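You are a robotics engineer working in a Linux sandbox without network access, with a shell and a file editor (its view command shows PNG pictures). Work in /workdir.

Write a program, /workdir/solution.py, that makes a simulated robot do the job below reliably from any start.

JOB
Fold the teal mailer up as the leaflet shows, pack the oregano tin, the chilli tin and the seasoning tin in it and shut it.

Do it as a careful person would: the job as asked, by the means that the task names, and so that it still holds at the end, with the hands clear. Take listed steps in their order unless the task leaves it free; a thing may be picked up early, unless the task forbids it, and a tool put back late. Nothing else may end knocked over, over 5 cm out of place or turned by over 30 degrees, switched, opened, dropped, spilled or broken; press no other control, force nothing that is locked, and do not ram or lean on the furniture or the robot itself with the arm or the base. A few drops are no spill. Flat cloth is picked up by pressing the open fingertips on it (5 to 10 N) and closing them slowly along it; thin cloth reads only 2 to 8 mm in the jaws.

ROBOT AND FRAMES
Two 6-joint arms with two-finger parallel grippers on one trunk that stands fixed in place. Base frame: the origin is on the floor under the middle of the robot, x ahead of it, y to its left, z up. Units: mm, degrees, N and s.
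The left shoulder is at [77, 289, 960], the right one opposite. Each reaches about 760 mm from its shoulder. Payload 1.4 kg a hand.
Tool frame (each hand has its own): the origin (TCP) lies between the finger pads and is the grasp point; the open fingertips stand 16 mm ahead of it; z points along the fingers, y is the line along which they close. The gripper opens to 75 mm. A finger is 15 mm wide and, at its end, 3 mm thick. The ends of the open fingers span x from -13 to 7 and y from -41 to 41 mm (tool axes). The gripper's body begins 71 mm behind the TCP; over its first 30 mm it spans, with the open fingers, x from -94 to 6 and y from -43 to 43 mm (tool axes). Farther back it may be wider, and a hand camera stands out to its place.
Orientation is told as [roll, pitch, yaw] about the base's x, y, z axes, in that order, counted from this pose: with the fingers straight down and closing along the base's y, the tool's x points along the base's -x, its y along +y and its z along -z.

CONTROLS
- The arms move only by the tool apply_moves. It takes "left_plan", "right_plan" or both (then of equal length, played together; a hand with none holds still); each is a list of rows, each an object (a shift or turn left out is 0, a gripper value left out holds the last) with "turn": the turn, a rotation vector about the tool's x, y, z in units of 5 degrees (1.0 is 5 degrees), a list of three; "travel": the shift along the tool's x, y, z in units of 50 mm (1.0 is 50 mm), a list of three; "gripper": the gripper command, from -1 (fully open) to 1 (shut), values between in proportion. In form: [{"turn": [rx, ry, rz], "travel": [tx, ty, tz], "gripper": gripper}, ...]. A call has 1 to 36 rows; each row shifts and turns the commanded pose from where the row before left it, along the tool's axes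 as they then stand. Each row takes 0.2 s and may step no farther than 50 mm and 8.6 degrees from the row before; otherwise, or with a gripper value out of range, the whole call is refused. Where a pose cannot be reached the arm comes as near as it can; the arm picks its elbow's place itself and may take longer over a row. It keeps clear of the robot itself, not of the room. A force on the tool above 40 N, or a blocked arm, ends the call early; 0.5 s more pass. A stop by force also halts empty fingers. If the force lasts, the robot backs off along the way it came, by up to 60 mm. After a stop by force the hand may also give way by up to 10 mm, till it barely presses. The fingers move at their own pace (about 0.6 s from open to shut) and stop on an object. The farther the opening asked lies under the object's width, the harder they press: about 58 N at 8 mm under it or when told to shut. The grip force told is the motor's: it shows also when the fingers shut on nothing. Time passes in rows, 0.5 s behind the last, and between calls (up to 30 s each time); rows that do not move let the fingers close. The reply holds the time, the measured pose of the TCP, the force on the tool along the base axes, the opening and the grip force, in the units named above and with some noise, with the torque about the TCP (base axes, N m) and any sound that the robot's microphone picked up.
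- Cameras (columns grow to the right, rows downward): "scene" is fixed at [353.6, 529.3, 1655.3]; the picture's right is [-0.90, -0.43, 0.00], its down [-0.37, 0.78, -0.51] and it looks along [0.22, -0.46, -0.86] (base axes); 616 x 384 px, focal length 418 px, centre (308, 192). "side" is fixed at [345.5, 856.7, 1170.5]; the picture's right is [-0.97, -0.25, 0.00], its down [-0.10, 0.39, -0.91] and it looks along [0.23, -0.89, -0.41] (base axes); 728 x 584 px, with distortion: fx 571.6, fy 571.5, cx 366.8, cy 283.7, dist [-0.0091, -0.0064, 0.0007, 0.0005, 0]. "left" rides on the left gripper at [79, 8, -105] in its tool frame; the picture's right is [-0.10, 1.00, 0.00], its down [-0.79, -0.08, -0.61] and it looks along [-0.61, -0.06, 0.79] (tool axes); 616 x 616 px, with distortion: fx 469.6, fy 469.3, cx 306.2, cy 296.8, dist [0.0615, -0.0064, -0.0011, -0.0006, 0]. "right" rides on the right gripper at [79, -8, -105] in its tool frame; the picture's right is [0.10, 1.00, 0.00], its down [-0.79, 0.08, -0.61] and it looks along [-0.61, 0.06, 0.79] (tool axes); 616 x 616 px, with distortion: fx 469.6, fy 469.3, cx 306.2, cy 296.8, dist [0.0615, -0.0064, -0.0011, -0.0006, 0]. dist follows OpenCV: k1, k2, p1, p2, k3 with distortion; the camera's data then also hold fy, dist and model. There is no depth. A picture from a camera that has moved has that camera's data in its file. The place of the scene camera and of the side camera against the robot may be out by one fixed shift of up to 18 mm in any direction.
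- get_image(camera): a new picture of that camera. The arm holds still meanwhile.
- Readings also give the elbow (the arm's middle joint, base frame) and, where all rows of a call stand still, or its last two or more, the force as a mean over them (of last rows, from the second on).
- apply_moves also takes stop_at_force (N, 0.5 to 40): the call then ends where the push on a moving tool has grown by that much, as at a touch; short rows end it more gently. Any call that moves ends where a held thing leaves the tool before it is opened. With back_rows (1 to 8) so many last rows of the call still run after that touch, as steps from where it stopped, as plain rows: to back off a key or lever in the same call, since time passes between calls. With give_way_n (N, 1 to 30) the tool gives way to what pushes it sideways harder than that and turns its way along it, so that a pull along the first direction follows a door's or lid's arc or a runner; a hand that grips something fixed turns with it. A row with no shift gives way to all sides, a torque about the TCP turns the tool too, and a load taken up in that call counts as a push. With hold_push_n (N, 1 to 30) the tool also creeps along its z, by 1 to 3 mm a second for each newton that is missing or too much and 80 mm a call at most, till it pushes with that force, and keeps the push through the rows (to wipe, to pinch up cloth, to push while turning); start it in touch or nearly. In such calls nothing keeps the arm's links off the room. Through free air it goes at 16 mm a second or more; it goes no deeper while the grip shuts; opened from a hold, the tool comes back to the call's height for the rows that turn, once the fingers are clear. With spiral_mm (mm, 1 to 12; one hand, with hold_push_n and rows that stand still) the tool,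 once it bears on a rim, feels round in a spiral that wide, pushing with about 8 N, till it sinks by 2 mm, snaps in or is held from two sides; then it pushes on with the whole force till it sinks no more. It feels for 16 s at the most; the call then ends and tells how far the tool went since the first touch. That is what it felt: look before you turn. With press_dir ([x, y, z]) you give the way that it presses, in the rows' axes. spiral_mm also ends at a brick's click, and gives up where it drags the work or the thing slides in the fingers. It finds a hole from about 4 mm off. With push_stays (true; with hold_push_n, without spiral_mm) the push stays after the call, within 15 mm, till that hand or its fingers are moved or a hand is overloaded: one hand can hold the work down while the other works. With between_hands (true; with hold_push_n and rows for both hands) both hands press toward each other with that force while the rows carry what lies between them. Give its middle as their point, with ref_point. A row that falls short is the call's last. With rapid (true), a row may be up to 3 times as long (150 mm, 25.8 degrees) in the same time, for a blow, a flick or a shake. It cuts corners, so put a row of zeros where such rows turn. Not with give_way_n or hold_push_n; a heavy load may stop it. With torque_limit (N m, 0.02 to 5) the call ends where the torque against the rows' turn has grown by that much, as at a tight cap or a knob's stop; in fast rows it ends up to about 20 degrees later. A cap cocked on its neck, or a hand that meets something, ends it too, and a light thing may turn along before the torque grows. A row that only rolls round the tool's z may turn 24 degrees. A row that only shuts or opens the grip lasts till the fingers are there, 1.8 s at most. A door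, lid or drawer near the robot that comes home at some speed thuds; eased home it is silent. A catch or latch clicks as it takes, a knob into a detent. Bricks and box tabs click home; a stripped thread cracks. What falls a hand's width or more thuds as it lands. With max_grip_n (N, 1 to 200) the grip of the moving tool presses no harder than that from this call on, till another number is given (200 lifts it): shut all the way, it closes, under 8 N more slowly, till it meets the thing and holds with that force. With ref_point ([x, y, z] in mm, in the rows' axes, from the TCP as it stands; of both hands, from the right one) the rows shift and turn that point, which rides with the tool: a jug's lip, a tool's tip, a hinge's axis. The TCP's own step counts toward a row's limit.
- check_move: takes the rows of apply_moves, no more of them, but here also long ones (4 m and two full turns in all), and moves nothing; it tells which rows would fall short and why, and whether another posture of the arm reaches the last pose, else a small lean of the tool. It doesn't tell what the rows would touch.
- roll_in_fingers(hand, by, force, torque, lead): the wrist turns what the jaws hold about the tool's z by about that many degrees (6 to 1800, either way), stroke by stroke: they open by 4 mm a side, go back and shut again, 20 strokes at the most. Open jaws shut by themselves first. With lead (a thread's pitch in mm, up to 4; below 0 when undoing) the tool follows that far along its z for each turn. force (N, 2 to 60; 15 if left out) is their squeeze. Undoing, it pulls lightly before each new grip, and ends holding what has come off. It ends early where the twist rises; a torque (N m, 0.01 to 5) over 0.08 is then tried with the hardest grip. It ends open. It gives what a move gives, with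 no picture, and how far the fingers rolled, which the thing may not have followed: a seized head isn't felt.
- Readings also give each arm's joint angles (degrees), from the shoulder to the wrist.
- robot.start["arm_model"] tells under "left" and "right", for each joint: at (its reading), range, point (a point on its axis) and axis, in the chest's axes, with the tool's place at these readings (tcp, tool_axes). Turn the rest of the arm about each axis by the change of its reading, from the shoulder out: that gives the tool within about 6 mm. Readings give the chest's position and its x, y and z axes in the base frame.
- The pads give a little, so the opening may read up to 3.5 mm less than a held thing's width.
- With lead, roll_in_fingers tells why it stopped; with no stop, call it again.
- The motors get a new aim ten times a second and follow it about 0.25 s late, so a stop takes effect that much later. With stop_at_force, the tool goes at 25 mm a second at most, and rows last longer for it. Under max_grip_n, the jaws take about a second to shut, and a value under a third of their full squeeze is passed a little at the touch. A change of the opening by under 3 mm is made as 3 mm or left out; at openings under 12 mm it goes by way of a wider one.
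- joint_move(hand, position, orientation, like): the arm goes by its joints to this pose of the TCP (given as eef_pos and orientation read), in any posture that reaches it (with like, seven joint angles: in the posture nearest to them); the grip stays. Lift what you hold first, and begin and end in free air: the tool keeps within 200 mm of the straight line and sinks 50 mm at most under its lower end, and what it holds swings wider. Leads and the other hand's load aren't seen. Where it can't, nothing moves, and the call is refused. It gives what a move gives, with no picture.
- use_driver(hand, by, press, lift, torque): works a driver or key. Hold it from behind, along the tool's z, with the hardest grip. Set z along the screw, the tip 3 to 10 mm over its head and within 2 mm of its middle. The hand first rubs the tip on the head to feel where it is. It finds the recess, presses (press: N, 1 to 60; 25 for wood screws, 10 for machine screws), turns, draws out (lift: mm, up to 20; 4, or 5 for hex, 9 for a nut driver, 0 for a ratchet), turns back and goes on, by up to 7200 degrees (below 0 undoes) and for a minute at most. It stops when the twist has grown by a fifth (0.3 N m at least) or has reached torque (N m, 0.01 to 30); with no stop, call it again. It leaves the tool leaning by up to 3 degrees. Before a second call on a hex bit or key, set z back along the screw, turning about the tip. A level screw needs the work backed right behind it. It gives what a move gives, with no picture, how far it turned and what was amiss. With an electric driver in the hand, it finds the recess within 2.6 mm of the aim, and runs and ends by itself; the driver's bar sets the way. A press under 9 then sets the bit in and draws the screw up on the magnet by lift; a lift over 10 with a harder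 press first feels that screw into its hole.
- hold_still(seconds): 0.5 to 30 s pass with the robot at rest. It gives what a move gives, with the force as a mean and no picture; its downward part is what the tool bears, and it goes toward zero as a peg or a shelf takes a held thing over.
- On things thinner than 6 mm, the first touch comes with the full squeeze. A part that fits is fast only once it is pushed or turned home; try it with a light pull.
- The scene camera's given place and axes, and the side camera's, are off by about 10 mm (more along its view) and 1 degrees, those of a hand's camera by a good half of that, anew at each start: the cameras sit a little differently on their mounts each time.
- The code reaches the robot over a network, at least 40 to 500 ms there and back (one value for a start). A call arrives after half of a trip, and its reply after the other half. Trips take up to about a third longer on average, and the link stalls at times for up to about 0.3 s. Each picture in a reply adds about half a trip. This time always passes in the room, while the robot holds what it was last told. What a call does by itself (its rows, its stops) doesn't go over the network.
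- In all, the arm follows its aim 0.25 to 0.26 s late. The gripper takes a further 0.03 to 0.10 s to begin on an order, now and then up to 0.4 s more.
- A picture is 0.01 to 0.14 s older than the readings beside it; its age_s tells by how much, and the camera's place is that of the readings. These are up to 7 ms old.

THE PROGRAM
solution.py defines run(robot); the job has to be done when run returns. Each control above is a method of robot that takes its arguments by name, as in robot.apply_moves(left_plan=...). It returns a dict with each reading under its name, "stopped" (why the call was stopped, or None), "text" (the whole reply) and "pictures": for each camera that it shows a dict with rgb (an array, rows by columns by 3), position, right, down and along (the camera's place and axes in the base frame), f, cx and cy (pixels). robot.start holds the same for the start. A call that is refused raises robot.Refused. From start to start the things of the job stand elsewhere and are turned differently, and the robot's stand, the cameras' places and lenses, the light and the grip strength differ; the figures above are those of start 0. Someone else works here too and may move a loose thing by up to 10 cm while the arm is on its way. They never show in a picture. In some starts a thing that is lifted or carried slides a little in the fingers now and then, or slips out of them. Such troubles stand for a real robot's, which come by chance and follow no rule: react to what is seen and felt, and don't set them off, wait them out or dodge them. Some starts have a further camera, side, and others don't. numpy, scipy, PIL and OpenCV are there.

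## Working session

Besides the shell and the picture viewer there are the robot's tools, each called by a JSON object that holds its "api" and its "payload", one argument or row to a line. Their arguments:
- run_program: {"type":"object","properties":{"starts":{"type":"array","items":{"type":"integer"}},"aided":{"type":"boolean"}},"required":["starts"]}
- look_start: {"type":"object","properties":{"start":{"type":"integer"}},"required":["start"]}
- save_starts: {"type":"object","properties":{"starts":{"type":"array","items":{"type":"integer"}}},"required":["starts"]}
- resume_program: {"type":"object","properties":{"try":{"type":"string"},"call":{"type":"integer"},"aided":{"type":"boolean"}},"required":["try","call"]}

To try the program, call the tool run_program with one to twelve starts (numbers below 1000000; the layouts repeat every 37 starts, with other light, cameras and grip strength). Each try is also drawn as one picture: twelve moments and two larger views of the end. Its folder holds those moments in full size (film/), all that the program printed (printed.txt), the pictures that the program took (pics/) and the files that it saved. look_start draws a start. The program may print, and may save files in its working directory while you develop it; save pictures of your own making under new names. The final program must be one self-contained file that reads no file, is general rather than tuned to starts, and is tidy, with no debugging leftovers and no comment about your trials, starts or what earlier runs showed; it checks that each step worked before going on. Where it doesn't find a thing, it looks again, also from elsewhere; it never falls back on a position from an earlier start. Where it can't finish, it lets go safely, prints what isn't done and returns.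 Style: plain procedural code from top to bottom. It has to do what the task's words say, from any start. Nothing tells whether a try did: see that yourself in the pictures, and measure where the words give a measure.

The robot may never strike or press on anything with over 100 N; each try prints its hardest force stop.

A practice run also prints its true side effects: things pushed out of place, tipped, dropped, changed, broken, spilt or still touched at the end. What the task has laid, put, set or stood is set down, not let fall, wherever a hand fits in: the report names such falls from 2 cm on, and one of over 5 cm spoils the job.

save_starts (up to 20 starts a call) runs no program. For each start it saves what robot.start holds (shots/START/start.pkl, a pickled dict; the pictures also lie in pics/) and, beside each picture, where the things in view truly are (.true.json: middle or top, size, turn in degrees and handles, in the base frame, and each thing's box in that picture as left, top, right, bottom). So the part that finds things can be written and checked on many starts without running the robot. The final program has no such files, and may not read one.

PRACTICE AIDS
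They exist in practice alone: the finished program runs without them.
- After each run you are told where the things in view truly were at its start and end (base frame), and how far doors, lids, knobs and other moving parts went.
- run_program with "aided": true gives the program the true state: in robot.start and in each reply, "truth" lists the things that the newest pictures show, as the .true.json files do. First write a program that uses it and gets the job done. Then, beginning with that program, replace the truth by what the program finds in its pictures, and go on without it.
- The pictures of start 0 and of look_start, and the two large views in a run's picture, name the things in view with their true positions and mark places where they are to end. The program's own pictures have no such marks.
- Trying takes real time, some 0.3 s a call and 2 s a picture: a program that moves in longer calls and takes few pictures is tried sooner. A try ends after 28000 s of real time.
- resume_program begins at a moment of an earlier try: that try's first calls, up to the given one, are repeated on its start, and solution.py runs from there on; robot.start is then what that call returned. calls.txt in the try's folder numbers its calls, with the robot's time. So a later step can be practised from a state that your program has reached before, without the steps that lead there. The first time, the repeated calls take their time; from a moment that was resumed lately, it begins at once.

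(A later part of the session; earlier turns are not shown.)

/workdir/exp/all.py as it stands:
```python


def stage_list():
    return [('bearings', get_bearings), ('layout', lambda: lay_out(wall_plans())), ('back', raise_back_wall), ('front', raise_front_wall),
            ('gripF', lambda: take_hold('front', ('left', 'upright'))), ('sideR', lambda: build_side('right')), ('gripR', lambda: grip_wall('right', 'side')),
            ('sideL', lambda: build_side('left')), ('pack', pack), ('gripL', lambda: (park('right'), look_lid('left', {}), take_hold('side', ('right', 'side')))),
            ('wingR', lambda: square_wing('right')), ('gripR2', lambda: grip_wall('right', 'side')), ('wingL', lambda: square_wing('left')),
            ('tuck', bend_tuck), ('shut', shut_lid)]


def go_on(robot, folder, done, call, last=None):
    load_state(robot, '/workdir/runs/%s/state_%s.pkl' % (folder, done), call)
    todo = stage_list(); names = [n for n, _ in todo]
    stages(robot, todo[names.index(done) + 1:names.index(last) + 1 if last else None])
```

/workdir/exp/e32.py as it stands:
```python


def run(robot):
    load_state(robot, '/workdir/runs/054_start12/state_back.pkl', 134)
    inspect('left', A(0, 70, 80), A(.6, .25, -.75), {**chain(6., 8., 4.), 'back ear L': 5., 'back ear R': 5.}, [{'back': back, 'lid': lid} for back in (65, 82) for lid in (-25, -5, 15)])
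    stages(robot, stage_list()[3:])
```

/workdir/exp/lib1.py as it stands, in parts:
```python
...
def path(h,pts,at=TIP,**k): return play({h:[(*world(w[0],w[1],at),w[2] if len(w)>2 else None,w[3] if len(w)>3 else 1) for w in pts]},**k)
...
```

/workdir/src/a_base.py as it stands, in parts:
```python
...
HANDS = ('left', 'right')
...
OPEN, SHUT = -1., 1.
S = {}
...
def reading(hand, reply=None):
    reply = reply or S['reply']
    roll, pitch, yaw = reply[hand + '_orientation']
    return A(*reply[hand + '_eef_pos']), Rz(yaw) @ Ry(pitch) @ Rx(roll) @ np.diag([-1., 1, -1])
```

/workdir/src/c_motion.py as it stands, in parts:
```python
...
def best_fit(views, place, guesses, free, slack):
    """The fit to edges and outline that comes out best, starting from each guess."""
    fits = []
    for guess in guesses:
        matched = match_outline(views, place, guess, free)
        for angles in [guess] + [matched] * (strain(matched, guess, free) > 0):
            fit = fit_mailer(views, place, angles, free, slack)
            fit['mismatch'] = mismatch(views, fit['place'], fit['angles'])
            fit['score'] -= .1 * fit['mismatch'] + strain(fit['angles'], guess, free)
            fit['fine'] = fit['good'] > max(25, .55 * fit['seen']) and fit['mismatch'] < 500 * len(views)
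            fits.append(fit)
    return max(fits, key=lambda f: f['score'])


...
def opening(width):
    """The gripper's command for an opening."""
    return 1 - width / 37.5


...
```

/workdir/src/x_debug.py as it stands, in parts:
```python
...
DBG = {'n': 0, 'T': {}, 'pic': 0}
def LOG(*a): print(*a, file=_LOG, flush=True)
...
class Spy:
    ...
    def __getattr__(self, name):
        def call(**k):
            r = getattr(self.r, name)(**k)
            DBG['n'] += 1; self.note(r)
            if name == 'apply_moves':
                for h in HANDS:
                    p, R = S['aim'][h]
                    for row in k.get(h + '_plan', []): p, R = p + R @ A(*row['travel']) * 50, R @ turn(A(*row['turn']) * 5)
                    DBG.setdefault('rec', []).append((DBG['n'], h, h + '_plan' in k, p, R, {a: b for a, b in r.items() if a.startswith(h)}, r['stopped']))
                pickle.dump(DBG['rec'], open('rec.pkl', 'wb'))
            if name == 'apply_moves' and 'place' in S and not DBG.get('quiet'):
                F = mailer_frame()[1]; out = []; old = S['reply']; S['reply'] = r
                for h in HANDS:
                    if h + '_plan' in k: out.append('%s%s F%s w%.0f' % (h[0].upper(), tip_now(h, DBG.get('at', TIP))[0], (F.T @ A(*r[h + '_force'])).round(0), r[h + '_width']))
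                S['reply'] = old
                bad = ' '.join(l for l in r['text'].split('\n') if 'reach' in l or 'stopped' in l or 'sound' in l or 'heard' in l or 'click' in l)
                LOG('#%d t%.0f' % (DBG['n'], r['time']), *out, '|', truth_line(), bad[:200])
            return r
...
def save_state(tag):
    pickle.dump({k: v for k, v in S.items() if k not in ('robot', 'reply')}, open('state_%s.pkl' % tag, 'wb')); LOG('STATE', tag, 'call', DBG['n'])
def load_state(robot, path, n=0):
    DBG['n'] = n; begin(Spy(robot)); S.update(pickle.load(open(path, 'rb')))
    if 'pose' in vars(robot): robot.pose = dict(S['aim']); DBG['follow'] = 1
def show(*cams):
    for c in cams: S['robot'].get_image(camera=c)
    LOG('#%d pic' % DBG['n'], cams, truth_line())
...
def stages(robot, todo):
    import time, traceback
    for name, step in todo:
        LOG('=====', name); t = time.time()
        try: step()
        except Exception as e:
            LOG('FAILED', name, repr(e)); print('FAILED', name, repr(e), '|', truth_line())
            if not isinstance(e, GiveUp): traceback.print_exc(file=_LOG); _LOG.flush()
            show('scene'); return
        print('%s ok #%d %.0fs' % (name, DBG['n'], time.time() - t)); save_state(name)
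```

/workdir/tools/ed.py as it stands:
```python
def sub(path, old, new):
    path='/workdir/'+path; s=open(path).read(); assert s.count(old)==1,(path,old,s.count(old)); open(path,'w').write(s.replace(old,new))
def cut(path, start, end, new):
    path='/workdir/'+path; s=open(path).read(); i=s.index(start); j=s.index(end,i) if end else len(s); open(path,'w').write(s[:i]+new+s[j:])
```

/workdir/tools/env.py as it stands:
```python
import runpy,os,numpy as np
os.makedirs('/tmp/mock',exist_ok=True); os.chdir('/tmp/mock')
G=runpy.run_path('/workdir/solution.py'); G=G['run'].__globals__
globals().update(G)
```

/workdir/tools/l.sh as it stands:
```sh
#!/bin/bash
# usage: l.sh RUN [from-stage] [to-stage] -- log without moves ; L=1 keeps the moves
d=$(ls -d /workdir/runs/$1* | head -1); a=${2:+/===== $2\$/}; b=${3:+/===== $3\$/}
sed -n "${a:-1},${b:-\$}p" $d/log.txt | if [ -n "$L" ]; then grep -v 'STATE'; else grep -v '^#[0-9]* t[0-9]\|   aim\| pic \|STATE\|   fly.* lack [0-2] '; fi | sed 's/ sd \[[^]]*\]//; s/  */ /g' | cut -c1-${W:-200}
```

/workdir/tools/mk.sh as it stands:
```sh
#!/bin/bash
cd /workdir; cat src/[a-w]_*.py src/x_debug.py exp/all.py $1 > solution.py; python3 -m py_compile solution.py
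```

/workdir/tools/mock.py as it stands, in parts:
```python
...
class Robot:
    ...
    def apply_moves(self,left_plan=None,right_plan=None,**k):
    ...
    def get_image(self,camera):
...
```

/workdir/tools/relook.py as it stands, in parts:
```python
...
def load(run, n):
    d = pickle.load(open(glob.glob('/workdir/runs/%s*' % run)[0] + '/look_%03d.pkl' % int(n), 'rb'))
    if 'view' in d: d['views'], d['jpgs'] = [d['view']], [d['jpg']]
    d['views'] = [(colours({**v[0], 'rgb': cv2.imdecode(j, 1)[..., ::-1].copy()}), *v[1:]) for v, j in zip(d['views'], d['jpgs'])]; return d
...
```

```bash
cd /workdir && sed -i 's/for angles in \[guess\] + \[matched\] \* (strain(matched, guess, free) > 0):/for angles in (guess, matched) if strain(matched, guess, free) else [guess]:/' src/c_motion.py && tools/mk.sh exp/e32.py; time python3 tools/relook.py 055 136; for n in 141 143 145; do python3 tools/relook.py 055 $n lid=-19 back=73 tuck=-1; done
```

```text
{'back': 84, 'tuck': -1, 'beL': -18, 'lid': -19}
['back', 'lid', 'tuck', 'back ear L', 'back ear R']
[65, -25, -2, -10, -10] -> [83, -17, -2, -10, -10] 120 127 106 95
[65, -5, -2, -10, -10] -> [71, 2, -6, -10, -10] 113 128 113 88
[65, 15, -2, -10, -10] -> [65, 10, -7, -10, -11] 114 129 133 88
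[82, -25, -2, -10, -10] -> [87, -23, -1, -10, -10] 116 125 97 99
[82, -5, -2, -10, -10] -> [78, -9, -6, -10, -10] 114 128 106 92
[82, 15, -2, -10, -10] -> [70, 5, -11, -10, -10] 107 127 107 71
{'back': 73, 'tuck': -1, 'beL': -14, 'lid': -19}
['floor', 'back', 'lid']
[0, 73, -19] -> [1, 69, -19] 58 93 167 16
[4, 73, -19] -> [9, 75, -18] 62 68 147 40
[8, 73, -19] -> [9, 75, -18] 62 69 147 42
[12, 73, -19] -> [9, 75, -18] 62 68 147 42
[16, 73, -19] -> [9, 75, -18] 62 68 147 37
[20, 73, -19] -> [9, 75, -18] 62 69 147 29
{'back': 72, 'tuck': -1, 'beL': -13, 'lid': -19}
['floor', 'back', 'lid']
[0, 73, -19] -> [8, 67, -18] 62 79 186 24
[4, 73, -19] -> [7, 68, -18] 57 80 185 20
[8, 73, -19] -> [13, 74, -19] 41 47 206 13
[12, 73, -19] -> [13, 74, -19] 40 44 206 16
[16, 73, -19] -> [15, 76, -19] 39 40 221 16
[20, 73, -19] -> [15, 76, -18] 39 40 219 13
[24, 73, -19] -> [15, 75, -17] 38 40 219 5
{'back': 72, 'tuck': -1, 'beL': -13, 'lid': -19}
['floor', 'back', 'lid']
[0, 73, -19] -> [9, 65, -22] 34 37 220 -3
[4, 73, -19] -> [10, 65, -21] 31 37 206 -1
[8, 73, -19] -> [11, 67, -22] 33 37 206 6
[12, 73, -19] -> [13, 69, -20] 31 37 206 5
[16, 73, -19] -> [17, 71, -20] 31 37 206 6
[20, 73, -19] -> [20, 74, -19] 31 37 196 7
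[24, 73, -19] -> [22, 76, -19] 44 53 201 17
[28, 73, -19] -> [22, 75, -19] 45 54 201 14
[32, 73, -19] -> [29, 80, -16] 23 88 247 -51
real	0m2.818s
user	0m2.941s
sys	0m0.072s
```

{"api": "resume_program", "payload": {
  "try": "054_start12",
  "call": 134,
  "aided": true
}}

```text
start 12: the program ran to its end; ended at 1030 s after 290 calls; force stops 1, the hardest at 40 N; side effects: gift front is still touched; picture: runs/056_start12/film.png
truly, at the start (base frame, mm): teal mailer middle [379.0, 58.0, 741.0], turned -66.0 degrees; oregano tin middle [316.0, -319.0, 753.0], turned -66.0 degrees; teal mailer inside top [383.0, 60.0, 743.0], turned -66.0 degrees; chilli tin middle [390.0, -296.0, 753.0], turned -83.0 degrees; seasoning tin middle [465.0, -273.0, 753.0], turned -69.0 degrees; teal mailer front wall middle [297.0, 21.0, 741.0], turned to 0.0 degrees (shut 90.0, open 0.0); teal mailer left front ear middle [248.0, 132.0, 741.0], turned to -0.0 degrees (shut 90.0, open 0.0); teal mailer left outer wall middle [326.0, 177.0, 741.0], turned to -0.0 degrees (shut 90.0, open 0.0); teal mailer right front ear middle [348.0, -89.0, 741.0], turned to -0.0 degrees (shut 90.0, open 0.0); teal mailer left wall top middle [312.0, 209.0, 741.0], turned to 0.0 degrees (shut 90.0, open 0.0); narrow packing tray middle [390.0, -296.0, 745.0], turned -73.0 degrees; teal mailer right outer wall middle [433.0, -60.0, 741.0], turned to -0.0 degrees (shut 90.0, open 0.0); teal mailer back wall middle [462.0, 96.0, 741.0], turned to -0.0 degrees (shut 90.0, open 0.0); teal mailer left inner wall middle [297.0, 240.0, 741.0], turned to 0.0 degrees (shut 90.0, open 0.0); teal mailer left back ear middle [411.0, 206.0, 741.0], turned to 0.0 degrees (shut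 90.0, open 0.0); teal mailer right wall top middle [447.0, -92.0, 741.0], turned to 0.0 degrees (shut 90.0, open 0.0)
truly, at the end (base frame, mm): teal mailer middle [451.0, 101.0, 742.0], turned -103.0 degrees; oregano tin middle [315.0, -319.0, 753.0], turned -66.0 degrees; teal mailer inside top [455.0, 100.0, 743.0], turned -103.0 degrees; chilli tin middle [390.0, -297.0, 753.0], turned -83.0 degrees; seasoning tin middle [464.0, -274.0, 753.0], turned -69.0 degrees; teal mailer left front ear middle [416.0, 233.0, 772.0], turned to -10.8 degrees (shut 90.0, open 0.0); teal mailer front wall middle [394.0, 114.0, 773.0], turned to 90.4 degrees (shut 90.0, open 0.0); teal mailer left outer wall middle [480.0, 228.0, 742.0], turned to 0.3 degrees (shut 90.0, open 0.0); teal mailer left wall top middle [488.0, 262.0, 742.0], turned to -0.0 degrees (shut 90.0, open 0.0); teal mailer left back ear middle [547.0, 203.0, 770.0], turned to -13.1 degrees (shut 90.0, open 0.0); teal mailer back wall middle [515.0, 87.0, 772.0], turned to 77.7 degrees (shut 90.0, open 0.0); teal mailer left inner wall middle [495.0, 295.0, 742.0], turned to -0.0 degrees (shut 90.0, open 0.0); teal mailer right front ear middle [398.0, 16.0, 771.0], turned to 89.6 degrees (shut 90.0, open 0.0); teal mailer left lid wing middle [572.0, 187.0, 855.0], turned to -0.0 degrees (shut 90.0, open 0.0); teal mailer lid middle [547.0, 79.0, 854.0], turned to -14.2 degrees (shut 90.0, open 0.0); teal mailer right back ear middle [469.0, -1.0, 777.0], turned to 87.6 degrees (shut 90.0, open 0.0)
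truly, parts that move: teal mailer front wall turns from 90 (shut) to 0 (open) degrees: 0 at the start, 0 to 144.8 on the way, 90.4 at the end; teal mailer left front ear turns from 90 (shut) to 0 (open) degrees: -0 at the start, -23.6 to -0 on the way, -10.8 at the end; teal mailer left outer wall turns from 90 (shut) to 0 (open) degrees: -0 at the start, -0 to 0.7 on the way, 0.3 at the end; teal mailer right front ear turns from 90 (shut) to 0 (open) degrees: -0 at the start, -23.6 to 145.8 on the way, 89.6 at the end; teal mailer left wall top turns from 90 (shut) to 0 (open) degrees: 0 at the start, 0 to 0 on the way, -0 at the end; teal mailer right outer wall turns from 90 (shut) to 0 (open) degrees: -0 at the start, -0 to 90.4 on the way, 12.2 at the end; teal mailer back wall turns from 90 (shut) to 0 (open) degrees: -0 at the start, -0 to 88.9 on the way, 77.7 at the end; teal mailer left inner wall turns from 90 (shut) to 0 (open) degrees: 0 at the start, 0 to 0 on the way, -0 at the end
front ok #172 129s
gripF ok #188 83s
FAILED sideR GiveUp('the right side wall does not lock') | M[451 101 742] y-103 t0 back=78 beL=-13 beR=88 feL=-11 feR=90 front=90 inR~100 lid=-14 outR~12 topR~81
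```

```bash
cd /workdir; W=240 tools/l.sh 056
```

```text
#138 look 282/308 m249 [-0.7 -0.1 0.2] back=84(0.7) lid=-18(1.0) tuck=-2(0.7) back ear L=-10(4.9) back ear R=-10(5.0) | M[416 44 741] y-17 t0 back=84 beL=-18 lid=-19
===== front
#143 look 57/69 m156 [-2.9 1.3 0.5] floor=9(0.5) back=75(2.4) lid=-17(2.3) | M[417 48 751] y-17 t8 back=73 beL=-14 lid=-19
#172 look 293/342 m290 [ 2.7 3.9 -0.1] front=87(0.4) back=72(0.5) lid=-17(0.8) front ear L=-11(1.5) front ear R=-13(0.7) | M[417 49 741] y-17 t0 back=74 beL=-13 beR=-13 feL=-11 feR~-24 front=86 lid=-19
===== gripF
#174 look 44/56 m104 [ 0.6 -0.8 -0.1] | M[417 49 741] y-17 t0 back=74 beL=-13 beR~-13 feL=-11 feR=-11 front=86 lid=-19
make_way left 0 [455. 60. -18.] 14.0 take_hold
#183 look 206/216 m409 [-3.4 1.9 0.2] back=72(0.8) lid=-16(3.0) | M[464 54 742] y-19 t0 back=73 beL=-13 beR~-13 feL=-11 feR=-11 front=89 lid=-19
#187 look 74/117 m136 [ 1.6 -1.4 -0.3] | M[464 54 741] y-19 t0 back=74 beL=-13 beR~-13 feL=-11 feR=-11 front=86 lid=-19
===== sideR
make_way right 1 [455. 60. -74.] 14.0 fold_ear
#196 look 251/305 m188 [-0.8 -0.4 0.5] back=72(0.4) lid=-17(1.1) | M[472 51 741] y-75 t0 back=73 beL=-13 beR~-13 feL=-11 feR=-11 front=89 lid=-19
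#216 look 202/230 m482 [-3.6 -0.3 -0. ] back=72(0.6) lid=-18(1.2) front ear R=85(1.0) | M[472 51 742] y-75 t0 back=73 beL=-13 beR~-13 feL=-11 feR=86 front=90 lid=-19
make_way right 0 [455. 45. -95.] 14.0 fold_ear
#224 look 276/341 m275 [ 2.8 -0.8 0. ] back=71(0.5) lid=-16(0.8) | M[472 32 741] y-97 t0 back=73 beL=-13 beR~-13 feL=-11 feR=86 front=89 lid=-19
#244 look 225/246 m332 [-1. -2.4 -0. ] back=71(0.7) lid=-18(1.2) back ear R=86(0.6) | M[472 33 742] y-97 t0 back=72 beL=-13 beR~86 feL=-11 feR=86 front=90 lid=-19
make_way right 0 [455. 165. -95.] 14.0 lift_side
#252 look 332/390 m485 [ 4.1 1.3 -0.4] back=70(0.6) lid=-16(0.9) | M[476 150 741] y-97 t0 back=72 beL=-13 beR~86 feL=-11 feR=86 front=89 lid=-19
#266 look 319/360 m451 [-2.8 -0.5 0.6] back=71(0.6) lid=-17(1.0) outer R=31(1.0) top R=3(4.2) inner R=3(4.2) | M[473 153 742] y-97 t0 back=72 beL=-13 beR~86 feL=-11 feR=86 front=90 lid=-19 outR~33
make_way right 0 [ 455. 135. -102.] 14.0 right_back_wall
#274 look 304/364 m539 [ 0.5 1.4 -0.2] back=71(0.5) lid=-17(0.8) | M[474 129 741] y-103 t0 back=72 beL=-13 beR~86 feL=-11 feR=86 front=90 lid~-19 outR~33
#281 look 182/292 m456 [ 2. -1. -0.1] back=85(0.6) lid=-13(0.9) | M[474 129 742] y-103 t0 back=86 beL=-13 beR~86 feL=-11 feR~86 front=90 lid=-15 outR~33
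make_way right 0 [ 425. 105. -102.] 14.0 roll_side
#289 look 230/356 m402 [-1.2 0.7 0.2] back=80(0.5) lid=-14(0.8) | M[451 101 741] y-103 t0 back=82 beL=-13 beR~86 feL=-11 feR=86 front=89 lid~-17 outR~33
#314 look 177/289 m334 [1.5 0.6 0. ] back=81(0.6) lid=-16(1.2) outer R=53(0.7) top R=44(4.4) inner R=52(5.1) | M[451 101 742] y-103 t0 back=83 beL=-13 beR~86 feL=-11 feR=87 front=90 inR=61 lid~-17 outR~52 topR~52
make_way right 0 [ 436.8 108. -101.4] 18.0 right_back_wall
#321 look 178/279 m369 [ 0.9 -2.2 -0.1] back=85(0.7) lid=-11(1.0) | M[451 101 742] y-103 t0 back=86 beL=-13 beR~86 feL=-11 feR~87 front=90 inR=61 lid~-17 outR~52 topR~53
make_way right 0 [ 435.6 108.1 -101.3] 15.6 roll_side
#346 look 206/279 m370 [-0.1 0.8 -0.3] back=85(0.6) lid=-12(1.1) outer R=46(0.8) top R=50(4.5) inner R=57(3.9) | M[451 101 742] y-103 t0 back=86 beL=-13 beR~86 feL=-11 feR~86 front=90 inR=62 lid~-13 outR~47 topR~48
make_way right 0 [ 436.5 108.4 -101.5] 15.4 roll_side
#371 look 186/260 m356 [ 1. -0.5 -0. ] back=85(0.5) lid=-12(1.0) outer R=43(0.9) top R=51(4.6) inner R=59(3.9) | M[451 101 742] y-103 t0 back=86 beL=-13 beR~82 feL=-11 feR~86 front=90 inR=60 lid~-13 outR~42 topR~53
make_way right 0 [ 436.2 108. -101.5] 15.6 roll_side
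#396 look 209/278 m373 [-0.8 0.1 0.1] back=82(0.6) lid=-12(1.1) outer R=30(1.1) top R=52(4.6) inner R=59(3.7) | M[451 101 742] y-103 t0 back=83 beL=-13 beR~86 feL=-11 feR=86 front=91 inR~61 lid~-14 outR~28 topR~53
make_way right 0 [ 436.4 108.5 -101.4] 15.3 roll_side
#421 look 168/310 m436 [2.1 0.5 0.2] back=77(0.6) lid=-11(1.1) outer R=27(1.8) top R=49(4.8) inner R=62(3.8) | M[451 101 742] y-103 t0 back=78 beL=-13 beR~88 feL=-11 feR=90 front=90 inR~100 lid~-14 outR~12 topR~81
#423 look 208/312 m545 [-0.4 0.2 -0.3] back=77(0.7) lid=-13(1.1) outer R=40(2.6) top R=26(4.6) inner R=20(4.8) | M[451 101 742] y-103 t0 back=78 beL=-13 beR=88 feL=-11 feR=90 front=90 inR~100 lid=-14 outR~12 topR~81
FAILED sideR GiveUp('the right side wall does not lock')
```

```bash
cd /workdir && awk '/^#289 look/,/^#346 look/' runs/056_start12/log.txt | sed 's/beL[=~]-1[0-9] //; s/feL[=~]-1[0-9] //; s/  */ /g; s/lid[=~]-1[0-9] //' | cut -c1-215
```

```text
#289 look 230/356 m402 [-1.2 0.7 0.2] sd [1.1 0.9 0.2] back=80(0.5) lid=-14(0.8) | M[451 101 741] y-103 t0 back=82 beR~86 feR=86 front=89 outR~33
#290 t768 L[-62.6 -56.5 40.6] F[ 1. -2. 14.] w3 | M[451 101 742] y-103 t0 back=82 beR~86 feR=86 front=90 outR~33 
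#291 t772 R[259.3 -24. 72.2] F[-2. 4. -1.] w0 | M[451 101 742] y-103 t0 back=82 beR~86 feR~86 front=90 outR=29 
#292 t773 L[-62.8 -58.1 40.3] F[ 2. -2. 16.] w3 R[206.8 -25.6 41. ] F[ 1. -4. 3.] w0 | M[451 101 742] y-103 t0 back=82 beR=86 feR=86 front=90 outR=29 
#293 t775 L[-61.3 -58.4 40.5] F[ 0. -2. 15.] w3 R[201.7 -23. 58.2] F[-0. 0. -5.] w0 | M[451 101 742] y-103 t0 back=82 beR=86 feR=86 front=90 outR=31 
 aim [197. -22. 55.4] f 1.5 lag 0.7 [-4.5 2. -2.5]
#294 t776 L[-61.6 -58.2 40.5] F[ 1. 0. 14.] w3 R[179. -23.2 82.6] F[ 0. -0. -3.] w0 | M[450 101 742] y-103 t0 back~82 beR=86 feR=86 front=90 outR=45 
 aim [177.3 -22. 80.4] f 1.8 lag 1.4 [-2.2 2.5 -0.9]
#295 t777 L[-60.3 -58.2 40.5] F[ 0. -0. 13.] w3 R[162.3 -21.7 87.6] F[ 2. -2. -2.] w30 | M[450 101 742] y-103 t0 back~82 beR=86 feR=88 front=90 inR=2 outR=60 topR=3 
 aim [152.2 -22. 98. ] f 2.2 lag -0.9 [0.9 0.7 0.2]
#296 t778 L[-60.3 -58.2 40.5] F[ 0. 1. 14.] w3 R[145.4 -19.1 88.6] F[ 1. -2. 0.] w60 | M[450 101 742] y-103 t0 back~82 beR=86 feR=88 front=90 inR=4 outR=74 topR=5 
 aim [123.4 -22. 107.6] f 2.2 lag 0.4 [-0.1 -1.7 -2.1]
#297 t780 L[-60.5 -58.3 40.6] F[ 1. -1. 11.] w3 R[117.9 -21.4 84.9] F[ 5. -6. 1.] w60 | M[450 101 742] y-103 t0 back~82 beR=89 feR=90 front=90 inR=4 outR=89 topR=5 
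 aim [ 92.9 -22. 108.3] f 2.4 lag 0.6 [-2.2 0.4 2.9]
#298 t781 L[-60.8 -58.1 40.6] F[ 1. 1. 14.] w3 R[ 96.2 -23.1 78.1] F[ 1. 4. -0.] w48 | M[450 101 742] y-103 t0 back~82 beR=90 feR=90 front=90 inR=13 outR=90 topR=26 
 aim [ 66.5 -22. 100.1] f 2.7 lag 1.1 [-10. 2.1 6.9]
#299 t782 L[-62.2 -58. 40.5] F[ 1. -0. 13.] w3 R[ 88. -23. 66.4] F[10. -6. 3.] w57 | M[450 101 742] y-103 t0 back=82 beR=90 feR=90 front=90 inR=13 outR=90 topR=52 
 aim [ 54.9 -22. 87. ] f 3.3 lag -2.0 [-8.9 2.1 5.4]
#300 t784 L[-61.4 -58.4 40.7] F[ 2. 1. 13.] w3 R[ 85.5 -22.5 60. ] F[ 6. -6. 3.] w57 | M[450 101 741] y-103 t0 back=82 beR=90 feR=90 front=90 inR=18 outR=90 topR=65 
 aim [ 50.8 -22. 73.2] f 3.6 lag 0.2 [-7.3 0.8 2.5]
#301 t785 L[-61.5 -58.4 40.6] F[ 1. -1. 13.] w3 R[ 79.9 -20.5 54.1] F[ 5. -2. 3.] w54 | M[450 101 741] y-103 t0 back=83 beR=90 feR=90 front=90 inR=25 outR=90 topR=72 
 aim [ 50.9 -22. 59.8] f 3.8 lag 1.8 [-1.9 -0.8 -1.4]
#302 t786 L[-61.1 -58.4 40.5] F[ 0. 1. 17.] w3 R[ 76.9 -20.1 44.5] F[10. -7. 3.] w49 | M[450 101 741] y-103 t0 back=83 beR=90 feR=90 front=90 inR=33 outR=90 topR=80 
 aim [ 54.8 -22. 47. ] f 4.0 lag 0.8 [ 3.5 -1.2 -1.7]
#303 t788 L[-61.4 -58.4 40.4] F[ 1. -2. 14.] w3 R[ 78.7 -19.2 40.1] F[ 3. -3. 3.] w42 | M[451 101 741] y-103 t0 back=84 beR=90 feR=90 front=90 inR=35 outR=90 topR=88 
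 aim [ 61.5 -22. 36.6] f 3.7 lag 4.5 [ 4.5 -2. -5.7]
#304 t789 L[-61.4 -58.3 40.5] F[-1. 0. 16.] w3 R[ 82.7 -19. 35.7] F[ 2. -1. 4.] w33 | M[451 101 741] y-103 t0 back=84 beR=90 feR=90 front=90 inR=47 outR=90 topR=91 
 aim [ 70.2 -22. 28.9] f 3.7 lag 6.0 [ 4.9 -2.3 -7.6]
#305 t790 L[-61.2 -58.3 40.6] F[-1. -0. 17.] w3 R[ 87.5 -19. 27.9] F[-2. 2. 3.] w23 | M[451 101 742] y-103 t0 back=85 beR=90 feR=90 front=90 inR=64 outR=90 topR=94 
 aim [ 79.7 -22. 24. ] f 3.6 lag 1.5 [ 4.7 -2.2 -3.6]
#306 t793 L[-62.5 -58.1 40.4] F[ 1. -1. 14.] w3 R[ 85.6 -23. 7.8] F[ 7. -6. 6.] w38 | M[451 101 741] y-103 t0 back=85 beR=90 feR=90 front=90 inR=63 outR=89 topR=93 
#307 t795 L[-60.2 -57.5 44. ] F[1. 1. 0.] w3 R[ 91.5 -23.6 9.3] F[-1. -1. -0.] w22 | M[451 100 742] y-103 t0 back=83 beR=89 feR=90 front=90 inR=94 outR=89 topR=75 stopped in row 4 (right hand): the held thing left t
#308 t797 L[-61.1 -57.4 43.5] F[-0. -1. 0.] w3 R[ 94.6 -22.7 8.3] F[ 1. 0. -0.] w11 | M[451 101 742] y-103 t0 back=83 beR=90 feR=90 front=90 inR=108 outR=90 topR=70 stopped in row 3 (right hand): the held thing left
#309 t798 L[-61.6 -58. 40.4] F[-1. 2. 12.] w3 R[ 93.7 -23.6 8.3] F[-7. 6. -0.] w8 | M[451 102 742] y-103 t0 back=83 beR=90 feR=90 front=90 inR=111 outR=90 topR=69 
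#310 t801 L[-62. -58. 40.3] F[-0. -0. 15.] w3 R[ 94.7 -24.5 80.4] F[-4. 5. -1.] w34 | M[451 101 742] y-103 t0 back~83 beR=86 feR=87 front=90 inR=61 outR=52 topR=52 
#311 t804 R[126.4 -20.8 196.7] F[-6. 8. 2.] w0 | M[451 101 742] y-103 t0 back=83 beR~86 feR~87 front=90 inR=61 outR~52 topR=52 
#313 t808 R[118. 20.9 213.3] F[-3. 9. 3.] w0 | M[451 101 742] y-103 t0 back=83 beR~86 feR~87 front=90 inR=61 outR~52 topR~52 
#314 look 177/289 m334 [1.5 0.6 0. ] sd [1.1 1.1 0.2] back=81(0.6) lid=-16(1.2) outer R=53(0.7) top R=44(4.4) inner R=52(5.1) | M[451 101 742] y-103 t0 back=83 beR~86 feR=87 front=90 inR=61 outR~52 topR~52
make_way right 0 [ 436.8 108. -101.4] 18.0 right_back_wall
#315 t813 L[-63.5 -58.6 40.3] F[-0. -0. 14.] w3 | M[451 101 742] y-103 t0 back=83 beR~86 feR=87 front=90 inR=61 outR~52 topR~52 
#316 t816 R[172.8 132.7 116.6] F[ 2. -8. 1.] w0 | M[451 101 742] y-103 t0 back=83 beR=86 feR~87 front=90 inR~61 outR~52 topR=52 
#317 t822 L[-63.1 -59.5 40.3] F[-1. -1. 16.] w3 R[178.4 132.4 112. ] F[-2. 12. -3.] w0 | M[451 101 742] y-103 t0 back=86 beR=86 feR~87 front=90 inR~61 outR~52 topR=53 
#318 t826 R[137.1 -22.6 198.4] F[-2. 3. -1.] w0 | M[451 101 742] y-103 t0 back=86 beR~86 feR~87 front=90 inR=61 outR~52 topR=53 
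#320 t829 R[118.9 21. 214.8] F[-4. 6. 2.] w0 | M[451 101 742] y-103 t0 back=86 beR~86 feR~87 front=90 inR=61 outR~52 topR~53 
#321 look 178/279 m369 [ 0.9 -2.2 -0.1] sd [1.1 0.9 0.2] back=85(0.7) lid=-11(1.0) | M[451 101 742] y-103 t0 back=86 beR~86 feR~87 front=90 inR=61 outR~52 topR~53
STATE rollR call 321
make_way right 0 [ 435.6 108.1 -101.3] 15.6 roll_side
#322 t835 L[-64. -57.3 40.3] F[ 0. -1. 14.] w3 | M[451 101 742] y-103 t0 back=86 beR~86 feR~87 front=90 inR=61 outR~52 topR~53 
#323 t839 R[254.2 -20.2 70.6] F[ 0. 5. -1.] w0 | M[451 101 742] y-103 t0 back=86 beR~86 feR~87 front=90 inR~61 outR=51 topR=53 
#324 t840 L[-64.1 -57.3 40.4] F[ 1. -1. 13.] w3 R[201.6 -21.1 42.4] F[ 1. -1. -1.] w0 | M[451 101 742] y-103 t0 back=86 beR=86 feR=87 front=90 inR=61 outR=51 topR=53 
#325 t842 L[-63.1 -57.3 40.5] F[-0. 1. 14.] w3 R[195. -19.9 58.9] F[ 1. 0. -5.] w0 | M[451 101 742] y-103 t0 back=86 beR=86 feR=87 front=90 inR=61 outR=51 topR=53 
 aim [197. -22. 55.4] f 1.5 lag -3.9 [ 2.9 -2.1 -2.7]
#326 t843 L[-63.2 -57.3 40.2] F[-0. -2. 16.] w3 R[176.7 -22.4 81.7] F[ 1. 1. -3.] w0 | M[451 101 742] y-103 t0 back~86 beR=86 feR=87 front=90 inR=61 outR=51 topR=53 
 aim [177.3 -22. 80.4] f 0.9 lag -2.1 [ 1.7 0.2 -1.3]
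#327 t844 L[-63.6 -57.2 40.2] F[-1. -1. 16.] w3 R[163. -20.3 88.2] F[ 3. -6. 2.] w30 | M[451 101 742] y-103 t0 back~86 beR=86 feR=87 front=90 inR=61 outR=51 topR=53 
 aim [152.2 -22. 98. ] f 0.7 lag -0.0 [-0.3 -1.7 -1.6]
#328 t846 L[-63.6 -57.2 40.3] F[-0. -0. 14.] w3 R[143.8 -22.1 87.7] F[ 0. -0. 0.] w60 | M[451 101 742] y-103 t0 back~86 beR=86 feR=87 front=90 inR=61 outR=51 topR=53 
 aim [123.4 -22. 107.6] f 0.9 lag -0.6 [ 0.8 0.5 -1.9]
#329 t847 L[-63.5 -57.1 40.2] F[ 1. -1. 13.] w3 R[113.7 -21.8 85.6] F[ 2. -2. 0.] w60 | M[451 101 742] y-103 t0 back~86 beR=86 feR=87 front=90 inR=61 outR=51 topR=53 
 aim [ 92.9 -22. 108.3] f 0.9 lag -1.7 [1.3 0.3 1.2]
#330 t848 L[-64.2 -57. 40.3] F[ 1. 1. 14.] w3 R[ 85.5 -23. 81. ] F[ 6. -6. 2.] w48 | M[451 101 742] y-103 t0 back~86 beR=86 feR=87 front=90 inR=61 outR=54 topR=55 
 aim [ 66.5 -22. 100.1] f 0.9 lag -1.9 [-0.9 1.6 3.3]
#331 t849 L[-63.9 -56.9 40.2] F[ 1. 0. 13.] w3 R[ 76.7 -21.5 79.3] F[ 6. -4. 5.] w57 | M[451 101 741] y-103 t0 back=86 beR=90 feR=87 front=90 inR=62 outR=55 topR=56 
 aim [ 54.9 -22. 87. ] f 0.9 lag 7.2 [ 2.4 0.1 -8.5]
#332 t851 L[-62.4 -57.1 40.5] F[-3. 2. 15.] w3 R[ 74.9 -21. 74.3] F[ 6. -3. 8.] w57 | M[451 101 741] y-103 t0 back=86 beR=90 feR=87 front=90 inR=62 outR=55 topR=56 
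 aim [ 50.8 -22. 73.2] f 2.4 lag 10.8 [ 4.6 -1.2 -13.2]
#333 t852 L[-62.5 -57.1 40.4] F[-1. -0. 14.] w3 R[ 74.8 -21. 69.6] F[ 4. -4. 10.] w54 | M[451 101 741] y-103 t0 back=86 beR=91 feR=87 front=90 inR=62 outR=56 topR=56 
 aim [ 50.9 -22. 59.8] f 3.5 lag 16.3 [ 4.9 -1. -18.4]
#334 t853 L[-63.3 -57.5 40.1] F[ 1. -2. 15.] w3 R[ 76. -21.1 66. ] F[ 9. -4. 12.] w49 | M[451 101 741] y-103 t0 back=86 beR=93 feR=87 front=90 inR=62 outR=56 topR=56 
 aim [ 54.8 -22. 47. ] f 4.3 lag 23.1 [ 4.6 -1.4 -25. ]
#335 t854 L[-63.3 -57.5 40.1] F[ 1. -1. 12.] w3 R[ 78.1 -20.5 64. ] F[-4. 5. 15.] w42 | M[451 101 741] y-103 t0 back=86 beR=95 feR=87 front=90 inR=61 outR=57 topR=56 
 aim [ 61.5 -22. 36.6] f 4.7 lag 28.7 [ 5.9 -2. -31. ]
#336 t856 L[-63.1 -57.4 40.1] F[-0. -4. 16.] w3 R[ 82.2 -20.5 61.4] F[ 5. -2. 16.] w32 | M[451 101 741] y-103 t0 back=86 beR=97 feR=87 front=90 inR=60 outR=57 topR=57 
 aim [ 70.2 -22. 28.9] f 4.8 lag 31.6 [ 6.3 -1.9 -34.5]
#337 t857 L[-62.2 -57.3 40.4] F[-2. -0. 14.] w3 R[ 85.1 -20.4 60.5] F[ 4. -1. 19.] w24 | M[451 101 741] y-103 t0 back=86 beR=101 feR=88 front=90 inR=61 outR=58 topR=56 
 aim [ 79.7 -22. 24. ] f 4.8 lag 31.2 [ 9. -2. -37.4]
#338 t860 L[-64.3 -57. 40. ] F[-1. 1. 14.] w3 R[ 79.7 -20.1 59.1] F[ 2. 1. 25.] w38 | M[451 101 741] y-103 t0 back=86 beR=92 feR=87 front=90 inR=57 outR=56 topR=61 
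#339 t862 L[-64.3 -57. 40. ] F[-0. -0. 17.] w3 R[ 81.8 -19.3 61.1] F[-0. 1. 16.] w25 | M[451 101 741] y-103 t0 back=86 beR=87 feR=87 front=90 inR=56 outR=52 topR=63 
#340 t863 L[-64.3 -57. 40. ] F[-0. 0. 16.] w3 R[ 80.1 -18.2 62.3] F[-1. 2. 18.] w15 | M[451 101 741] y-103 t0 back=87 beR=85 feR=87 front=90 inR=66 outR=51 topR=54 
#341 t865 L[-64.3 -57. 40. ] F[-0. -0. 16.] w3 R[ 74.9 -17. 63.7] F[-0. -1. 17.] w0 | M[451 101 741] y-103 t0 back=87 beR=93 feR=88 front=90 inR=76 outR=50 topR=45 
#342 t868 L[-64.2 -57.1 40.1] F[-0. 0. 17.] w3 R[ 93.9 -25.1 85.5] F[ 3. -2. -1.] w34 | M[451 101 742] y-103 t0 back~87 beR=86 feR=86 front=90 inR=62 outR=47 topR=48 
#343 t871 R[125.2 -22.3 218.4] F[ 2. -4. -3.] w0 | M[451 101 742] y-103 t0 back=86 beR~86 feR~86 front=90 inR=62 outR~47 topR~48 
#345 t874 R[120.9 20.3 213.7] F[-4. 7. 2.] w0 | M[451 101 742] y-103 t0 back=86 beR~86 feR~86 front=90 inR=62 outR~47 topR~48 
#346 look 206/279 m370 [-0.1 0.8 -0.3] sd [1.1 1. 0.2] back=85(0.6) lid=-12(1.1) outer R=46(0.8) top R=50(4.5) inner R=57(3.9) | M[451 101 742] y-103 t0 back=86 beR~86 feR~86 front=90 inR=62 outR~47 topR~48
```

```bash
cd /workdir && grep -h '^#30[6-9] \|^#310 ' runs/056_start12/log.txt | sed 's/.*topR=[0-9]*//' ; grep -l -i 'click' runs/*/log.txt; grep -i -B4 -A2 'click' runs/0[34]*/log.txt | sed 's/runs.//; s/_start12.log.txt//; s/be[LR][=~][-0-9]* //g; s/fe[LR][=~][-0-9]* //g; s/  */ /g; s/lid[=~]-1[0-9] //' | cut -c1-260 | head -40
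```

```text
 
 stopped in row 4 (right hand): the held thing left the tool; the commanded pose is now the measured one
 stopped in row 3 (right hand): the held thing left the tool; the commanded pose is now the measured one
 
 
runs/041_start12/log.txt
runs/042_start12/log.txt
runs/049_start12/log.txt
041-#320 pic ('side',) M[410 131 741] y-83 t0 back=84 front=90 inR=101 outR=90 topR=79
041-STATE b call 320
041-make_way left 0 [397.7 138.7 -81.1] 14.0
041-#321 t610 L[-262.8 -24.8 69.7] F[0. 1. 0.] w0 | M[410 131 741] y-83 t0 back=84 front=90 inR=101 lid=-22 outR=90 topR=79 
041:#322 t612 R[ 98.9 -13. 60.9] F[-6. 6. -2.] w9 | M[407 128 763] y-82 t1 back=86 front=90 inR=101 lid=-22 outR=90 topR=79 heard: click, click
041-#323 t615 L[-219.3 -27.4 2.2] F[-6. 5. -5.] w0 | M[407 129 764] y-82 t1 back=87 front=90 inR=101 lid~-22 outR=90 topR=79 
041-#324 t616 R[102.6 -24.8 33.1] F[ 6. -7. 14.] w9 | M[399 122 742] y-82 t0 back=88 front=90 inR=100 lid~-22 outL=2 outR=90 topR=80 
--
042-#354 t660 R[ 99.3 -21.6 35.2] F[ 3. -3. 7.] w9 | M[401 126 742] y-82 t0 inL=99 inR=101 outL=90 outR=90 topL=80 topR=80 
042:#355 t662 L[-96.6 -19.2 98.3] F[ 2. 6. -0.] w40 | M[401 126 742] y-82 t0 front=89 inL=99 inR=101 outL=90 outR=90 topL=80 topR=80 heard: click, click
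042-#356 t666 L[-95. -19.1 40.6] F[0. 0. 0.] w9 | M[401 128 742] y-81 t0 front=89 inL=100 inR=101 outL=90 outR=90 topL=81 topR=80 
042-#357 t668 R[ 93.7 -12.4 36.5] F[-1. 2. 3.] w9 | M[401 128 742] y-82 t0 front=89 inL=100 inR=101 outL=90 outR=90 topL=81 topR=80 
--
049:#354 t661 L[-351. -43.7 181.1] F[ 0. -1. -0.] w34 | M[401 124 741] y-82 t0 back=88 front=89 inL=99 inR=101 lid=-24 outL~90 outR=90 topL=80 topR=80 heard: click, click
049-make_way right 0 [360. 60. -81.] 13.1
049-#355 t663 R[ 97.4 -17.1 37.6] F[ 5. -6. 0.] w9 | M[406 129 743] y-82 t1 back=89 front=89 inL=99 inR=101 lid=-24 outL~90 outR=90 topL=80 topR=79 
```

```bash
cd /workdir && for r in 040 041; do grep -n 'w[0-9]* | ' runs/${r}_start12/log.txt | grep 'top[LR]=[6-9]' | sed 's/be[LR][=~][-0-9]* //g; s/fe[LR][=~][-0-9]* //g; s/  */ /g; s/lid[=~]-[0-9]* //; s/M\[.*\] y-[0-9]* //; s/^[0-9]*://' | cut -c1-190 | awk '/#27[3-9]|#280|#34[5-9]|#35[0-3]/'; done
```

```text
#274 t524 L[-64.3 -62.1 38.1] F[-0. -0. 14.] w3 R[ 92.1 -21.4 7.5] F[-4. 2. 0.] w9 | t0 back=83 front=90 inR=102 outR=90 topR=78 
#276 t526 L[-64.3 -62. 38.1] F[ 0. -1. 14.] w3 R[ 91.9 -22.6 7.6] F[ 0. 0. -0.] w30 | t0 back=83 front=90 inR=101 outR=90 topR=78 
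#278 t528 L[-64.3 -62. 38.1] F[-1. -0. 15.] w3 R[ 94.8 -24.4 103.5] F[ 6. -4. -2.] w30 | t0 back~83 front=90 inR=101 outR=90 topR=78 
#345 t644 L[-80. -20.9 33.9] F[ 0. -4. 5.] w33 R[101.4 -24.9 33.6] F[ 2. -2. 13.] w9 | t0 back~88 front=90 inL=45 inR=100 outL=90 outR=90 topL=99 topR=80 
#346 t646 L[-81.3 -20.1 30.6] F[ 2. -1. 4.] w23 R[101.1 -24.6 33.9] F[-0. 0. 16.] w9 | t0 back~88 front=90 inL=57 inR=100 outL=90 outR=90 topL=99 topR=80 
#347 t648 L[-80.3 -15.1 13.6] F[-0. -2. 8.] w38 R[102.2 -24.6 33.1] F[ 3. -4. 14.] w9 | t0 back~88 front=90 inL=57 inR=100 outL=90 outR=90 topL=98 topR=80 
#348 t650 L[-81.4 -15.1 13.9] F[1. 2. 2.] w23 R[102.3 -24.5 33.2] F[ 3. -3. 17.] w9 | t0 back~88 front=90 inL=74 inR=100 outL=89 outR=90 topL=90 topR=80 
#349 t652 L[-85.8 -14.8 15.9] F[ 1. 0. -0.] w10 R[102.3 -22.4 36.9] F[-1. 2. 1.] w9 | t0 back~88 front=90 inL=109 inR=100 outL=90 outR=90 topL=70 topR=80 stopped in row 4 (left hand): the he
#350 t654 L[-88.9 -13.8 14.5] F[ 2. -0. 2.] w9 R[100.4 -24.3 33.2] F[ 1. -0. 17.] w9 | t0 back~88 front=89 inL=103 inR=101 outL=90 outR=90 topL=77 topR=80 
#351 t657 L[-96. -24.8 94.2] F[ 0. 1. -2.] w34 R[100.4 -24.3 33.2] F[ 2. -0. 16.] w9 | t0 back~88 front=89 inL=100 inR=101 outL=90 outR=90 topL=80 topR=80 
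```

```bash
cd /workdir && cat > /tmp/p.py <<'E'
exec(open('/workdir/tools/ed.py').read())
sub('src/x_debug.py', """            r = getattr(self.r, name)(**k)
""", """            with open('trace.pkl', 'ab') as f: pickle.dump((DBG['n'], {a: b for a, b in S.items() if a in ('aim', 'place', 'angles', 'holder', 'rest', 'tins')}), f)
            r = getattr(self.r, name)(**k)
""")
cut('src/x_debug.py', """            if name == 'apply_moves':
                for h in HANDS:""", """            if name == 'apply_moves' and 'place'""", "")
sub('src/x_debug.py', "def show(*cams):\n    for c in cams: S['robot'].get_image(camera=c)", """def load_at(robot, run, n):
    import glob
    folder = glob.glob('/workdir/runs/%s*' % run)[0]
    load_state(robot, max(glob.glob(folder + '/state_*.pkl'), key=os.path.getmtime), n)
    f = open(folder + '/trace.pkl', 'rb')
    while True:
        k, small = pickle.load(f)
        if k == n: break
    S.pop('holder', 0), S.pop('rest', 0), S.update(small); save_state('loaded')
def show(*cams):
    if not DBG.get('show'): return
    for c in cams: S['robot'].get_image(camera=c)""")
sub('src/x_debug.py', "w%.0f' % (h[0]", "w%.1f' % (h[0]")
sub('src/x_debug.py', "show('scene'); return", "S['robot'].get_image(camera='scene'); return")
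E
python3 /tmp/p.py
cat > exp/e33.py <<'E'


def old_at(robot, n):
    load_state(robot, '/workdir/runs/056_start12/state_rollR.pkl', n)
    for k, h, moved, p, R, r, stopped in pickle.load(open('/workdir/runs/056_start12/rec.pkl', 'rb')):
        if k == n: S['aim'][h] = reading(h, r) if stopped else (p, R)


def still(hand, grip, rows, **options):
    S['reply'] = S['robot'].apply_moves(**{hand + '_plan': [{'gripper': grip}] * rows}, **options)
    LOG('   grasp', S['reply'][hand + '_grasp_force'], [DBG['T'][k]['now'] for k in ('outR', 'topR', 'inR')])


def run(robot):
    old_at(robot, 309)
    for n in (20, 10, 6, 4, 2.5, 1):
        still('right', SHUT, 5, max_grip_n=n)
    still('right', opening(12), 5, max_grip_n=200)
    still('right', opening(18), 5)
    still('right', opening(30), 5)
E
tools/mk.sh exp/e33.py
```

```text
(no output)
```

{"api": "resume_program", "payload": {
  "try": "056_start12",
  "call": 309,
  "aided": true
}}

```text
start 12: the program ran to its end; ended at 816 s after 9 calls; force stops 1, the hardest at 40 N; side effects: gift front is still touched; gift right inner is still touched; picture: runs/057_start12/film.png
truly, at the start (base frame, mm): teal mailer middle [379.0, 58.0, 741.0], turned -66.0 degrees; oregano tin middle [316.0, -319.0, 753.0], turned -66.0 degrees; teal mailer inside top [383.0, 60.0, 743.0], turned -66.0 degrees; chilli tin middle [390.0, -296.0, 753.0], turned -83.0 degrees; seasoning tin middle [465.0, -273.0, 753.0], turned -69.0 degrees; teal mailer front wall middle [297.0, 21.0, 741.0], turned to 0.0 degrees (shut 90.0, open 0.0); teal mailer left front ear middle [248.0, 132.0, 741.0], turned to -0.0 degrees (shut 90.0, open 0.0); teal mailer left outer wall middle [326.0, 177.0, 741.0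], turned to -0.0 degrees (shut 90.0, open 0.0); teal mailer right front ear middle [348.0, -89.0, 741.0], turned to -0.0 degrees (shut 90.0, open 0.0); teal mailer left wall top middle [312.0, 209.0, 741.0], turned to 0.0 degrees (shut 90.0, open 0.0); narrow packing tray middle [390.0, -296.0, 745.0], turned -73.0 degrees; teal mailer right outer wall middle [433.0, -60.0, 741.0], turned to -0.0 degrees (shut 90.0, open 0.0); teal mailer back wall middle [462.0, 96.0, 741.0], turned to -0.0 degrees (shut 90.0, open 0.0); teal mailer left inner wall middle [297.0, 240.0, 741.0], turned to 0.0 degrees (shut 90.0, open 0.0); teal mailer left back ear middle [411.0, 206.0, 741.0], turned to 0.0 degrees (shut 90.0, open 0.0); teal mailer right wall top middle [447.0, -92.0, 741.0], turned to 0.0 degrees (shut 90.0, open 0.0)
truly, at the end (base frame, mm): teal mailer middle [451.0, 101.0, 742.0], turned -103.0 degrees; oregano tin middle [315.0, -319.0, 753.0], turned -66.0 degrees; teal mailer inside top [455.0, 101.0, 743.0], turned -103.0 degrees; chilli tin middle [390.0, -297.0, 753.0], turned -83.0 degrees; seasoning tin middle [464.0, -274.0, 753.0], turned -69.0 degrees; teal mailer right front ear middle [398.0, 16.0, 772.0], turned to 89.5 degrees (shut 90.0, open 0.0); teal mailer right outer wall middle [429.0, 5.0, 773.0], turned to 89.2 degrees (shut 90.0, open 0.0); teal mailer right inner wall middle [432.0, 16.0, 776.0], turned to 98.7 degrees (shut 90.0, open 0.0); teal mailer right wall top middle [430.0, 8.0, 806.0], turned to 71.7 degrees (shut 90.0, open 0.0); teal mailer left front ear middle [415.0, 233.0, 772.0], turned to -10.8 degrees (shut 90.0, open 0.0); teal mailer right back ear middle [466.0, 1.0, 775.0], turned to 89.4 degrees (shut 90.0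, open 0.0); teal mailer front wall middle [394.0, 114.0, 773.0], turned to 90.0 degrees (shut 90.0, open 0.0); teal mailer left outer wall middle [480.0, 228.0, 742.0], turned to 0.4 degrees (shut 90.0, open 0.0); teal mailer left wall top middle [488.0, 262.0, 742.0], turned to -0.0 degrees (shut 90.0, open 0.0); teal mailer back wall middle [513.0, 88.0, 773.0], turned to 82.8 degrees (shut 90.0, open 0.0); teal mailer left back ear middle [545.0, 204.0, 771.0], turned to -13.0 degrees (shut 90.0, open 0.0)
truly, parts that move: teal mailer front wall turns from 90 (shut) to 0 (open) degrees: 0 at the start, 0 to 144.8 on the way, 90 at the end; teal mailer left front ear turns from 90 (shut) to 0 (open) degrees: -0 at the start, -23.6 to -0 on the way, -10.8 at the end; teal mailer left outer wall turns from 90 (shut) to 0 (open) degrees: -0 at the start, -0 to 0.7 on the way, 0.4 at the end; teal mailer right front ear turns from 90 (shut) to 0 (open) degrees: -0 at the start, -23.6 to 145.8 on the way, 89.5 at the end; teal mailer left wall top turns from 90 (shut) to 0 (open) degrees: 0 at the start, 0 to 0 on the way, -0 at the end; teal mailer right outer wall turns from 90 (shut) to 0 (open) degrees: -0 at the start, -0 to 90.4 on the way, 89.2 at the end; teal mailer back wall turns from 90 (shut) to 0 (open) degrees: -0 at the start, -0 to 87 on the way, 82.8 at the end; teal mailer left inner wall turns from 90 (shut) to 0 (open) degrees: 0 at the start, 0 to 0 on the way, -0 at the end
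```

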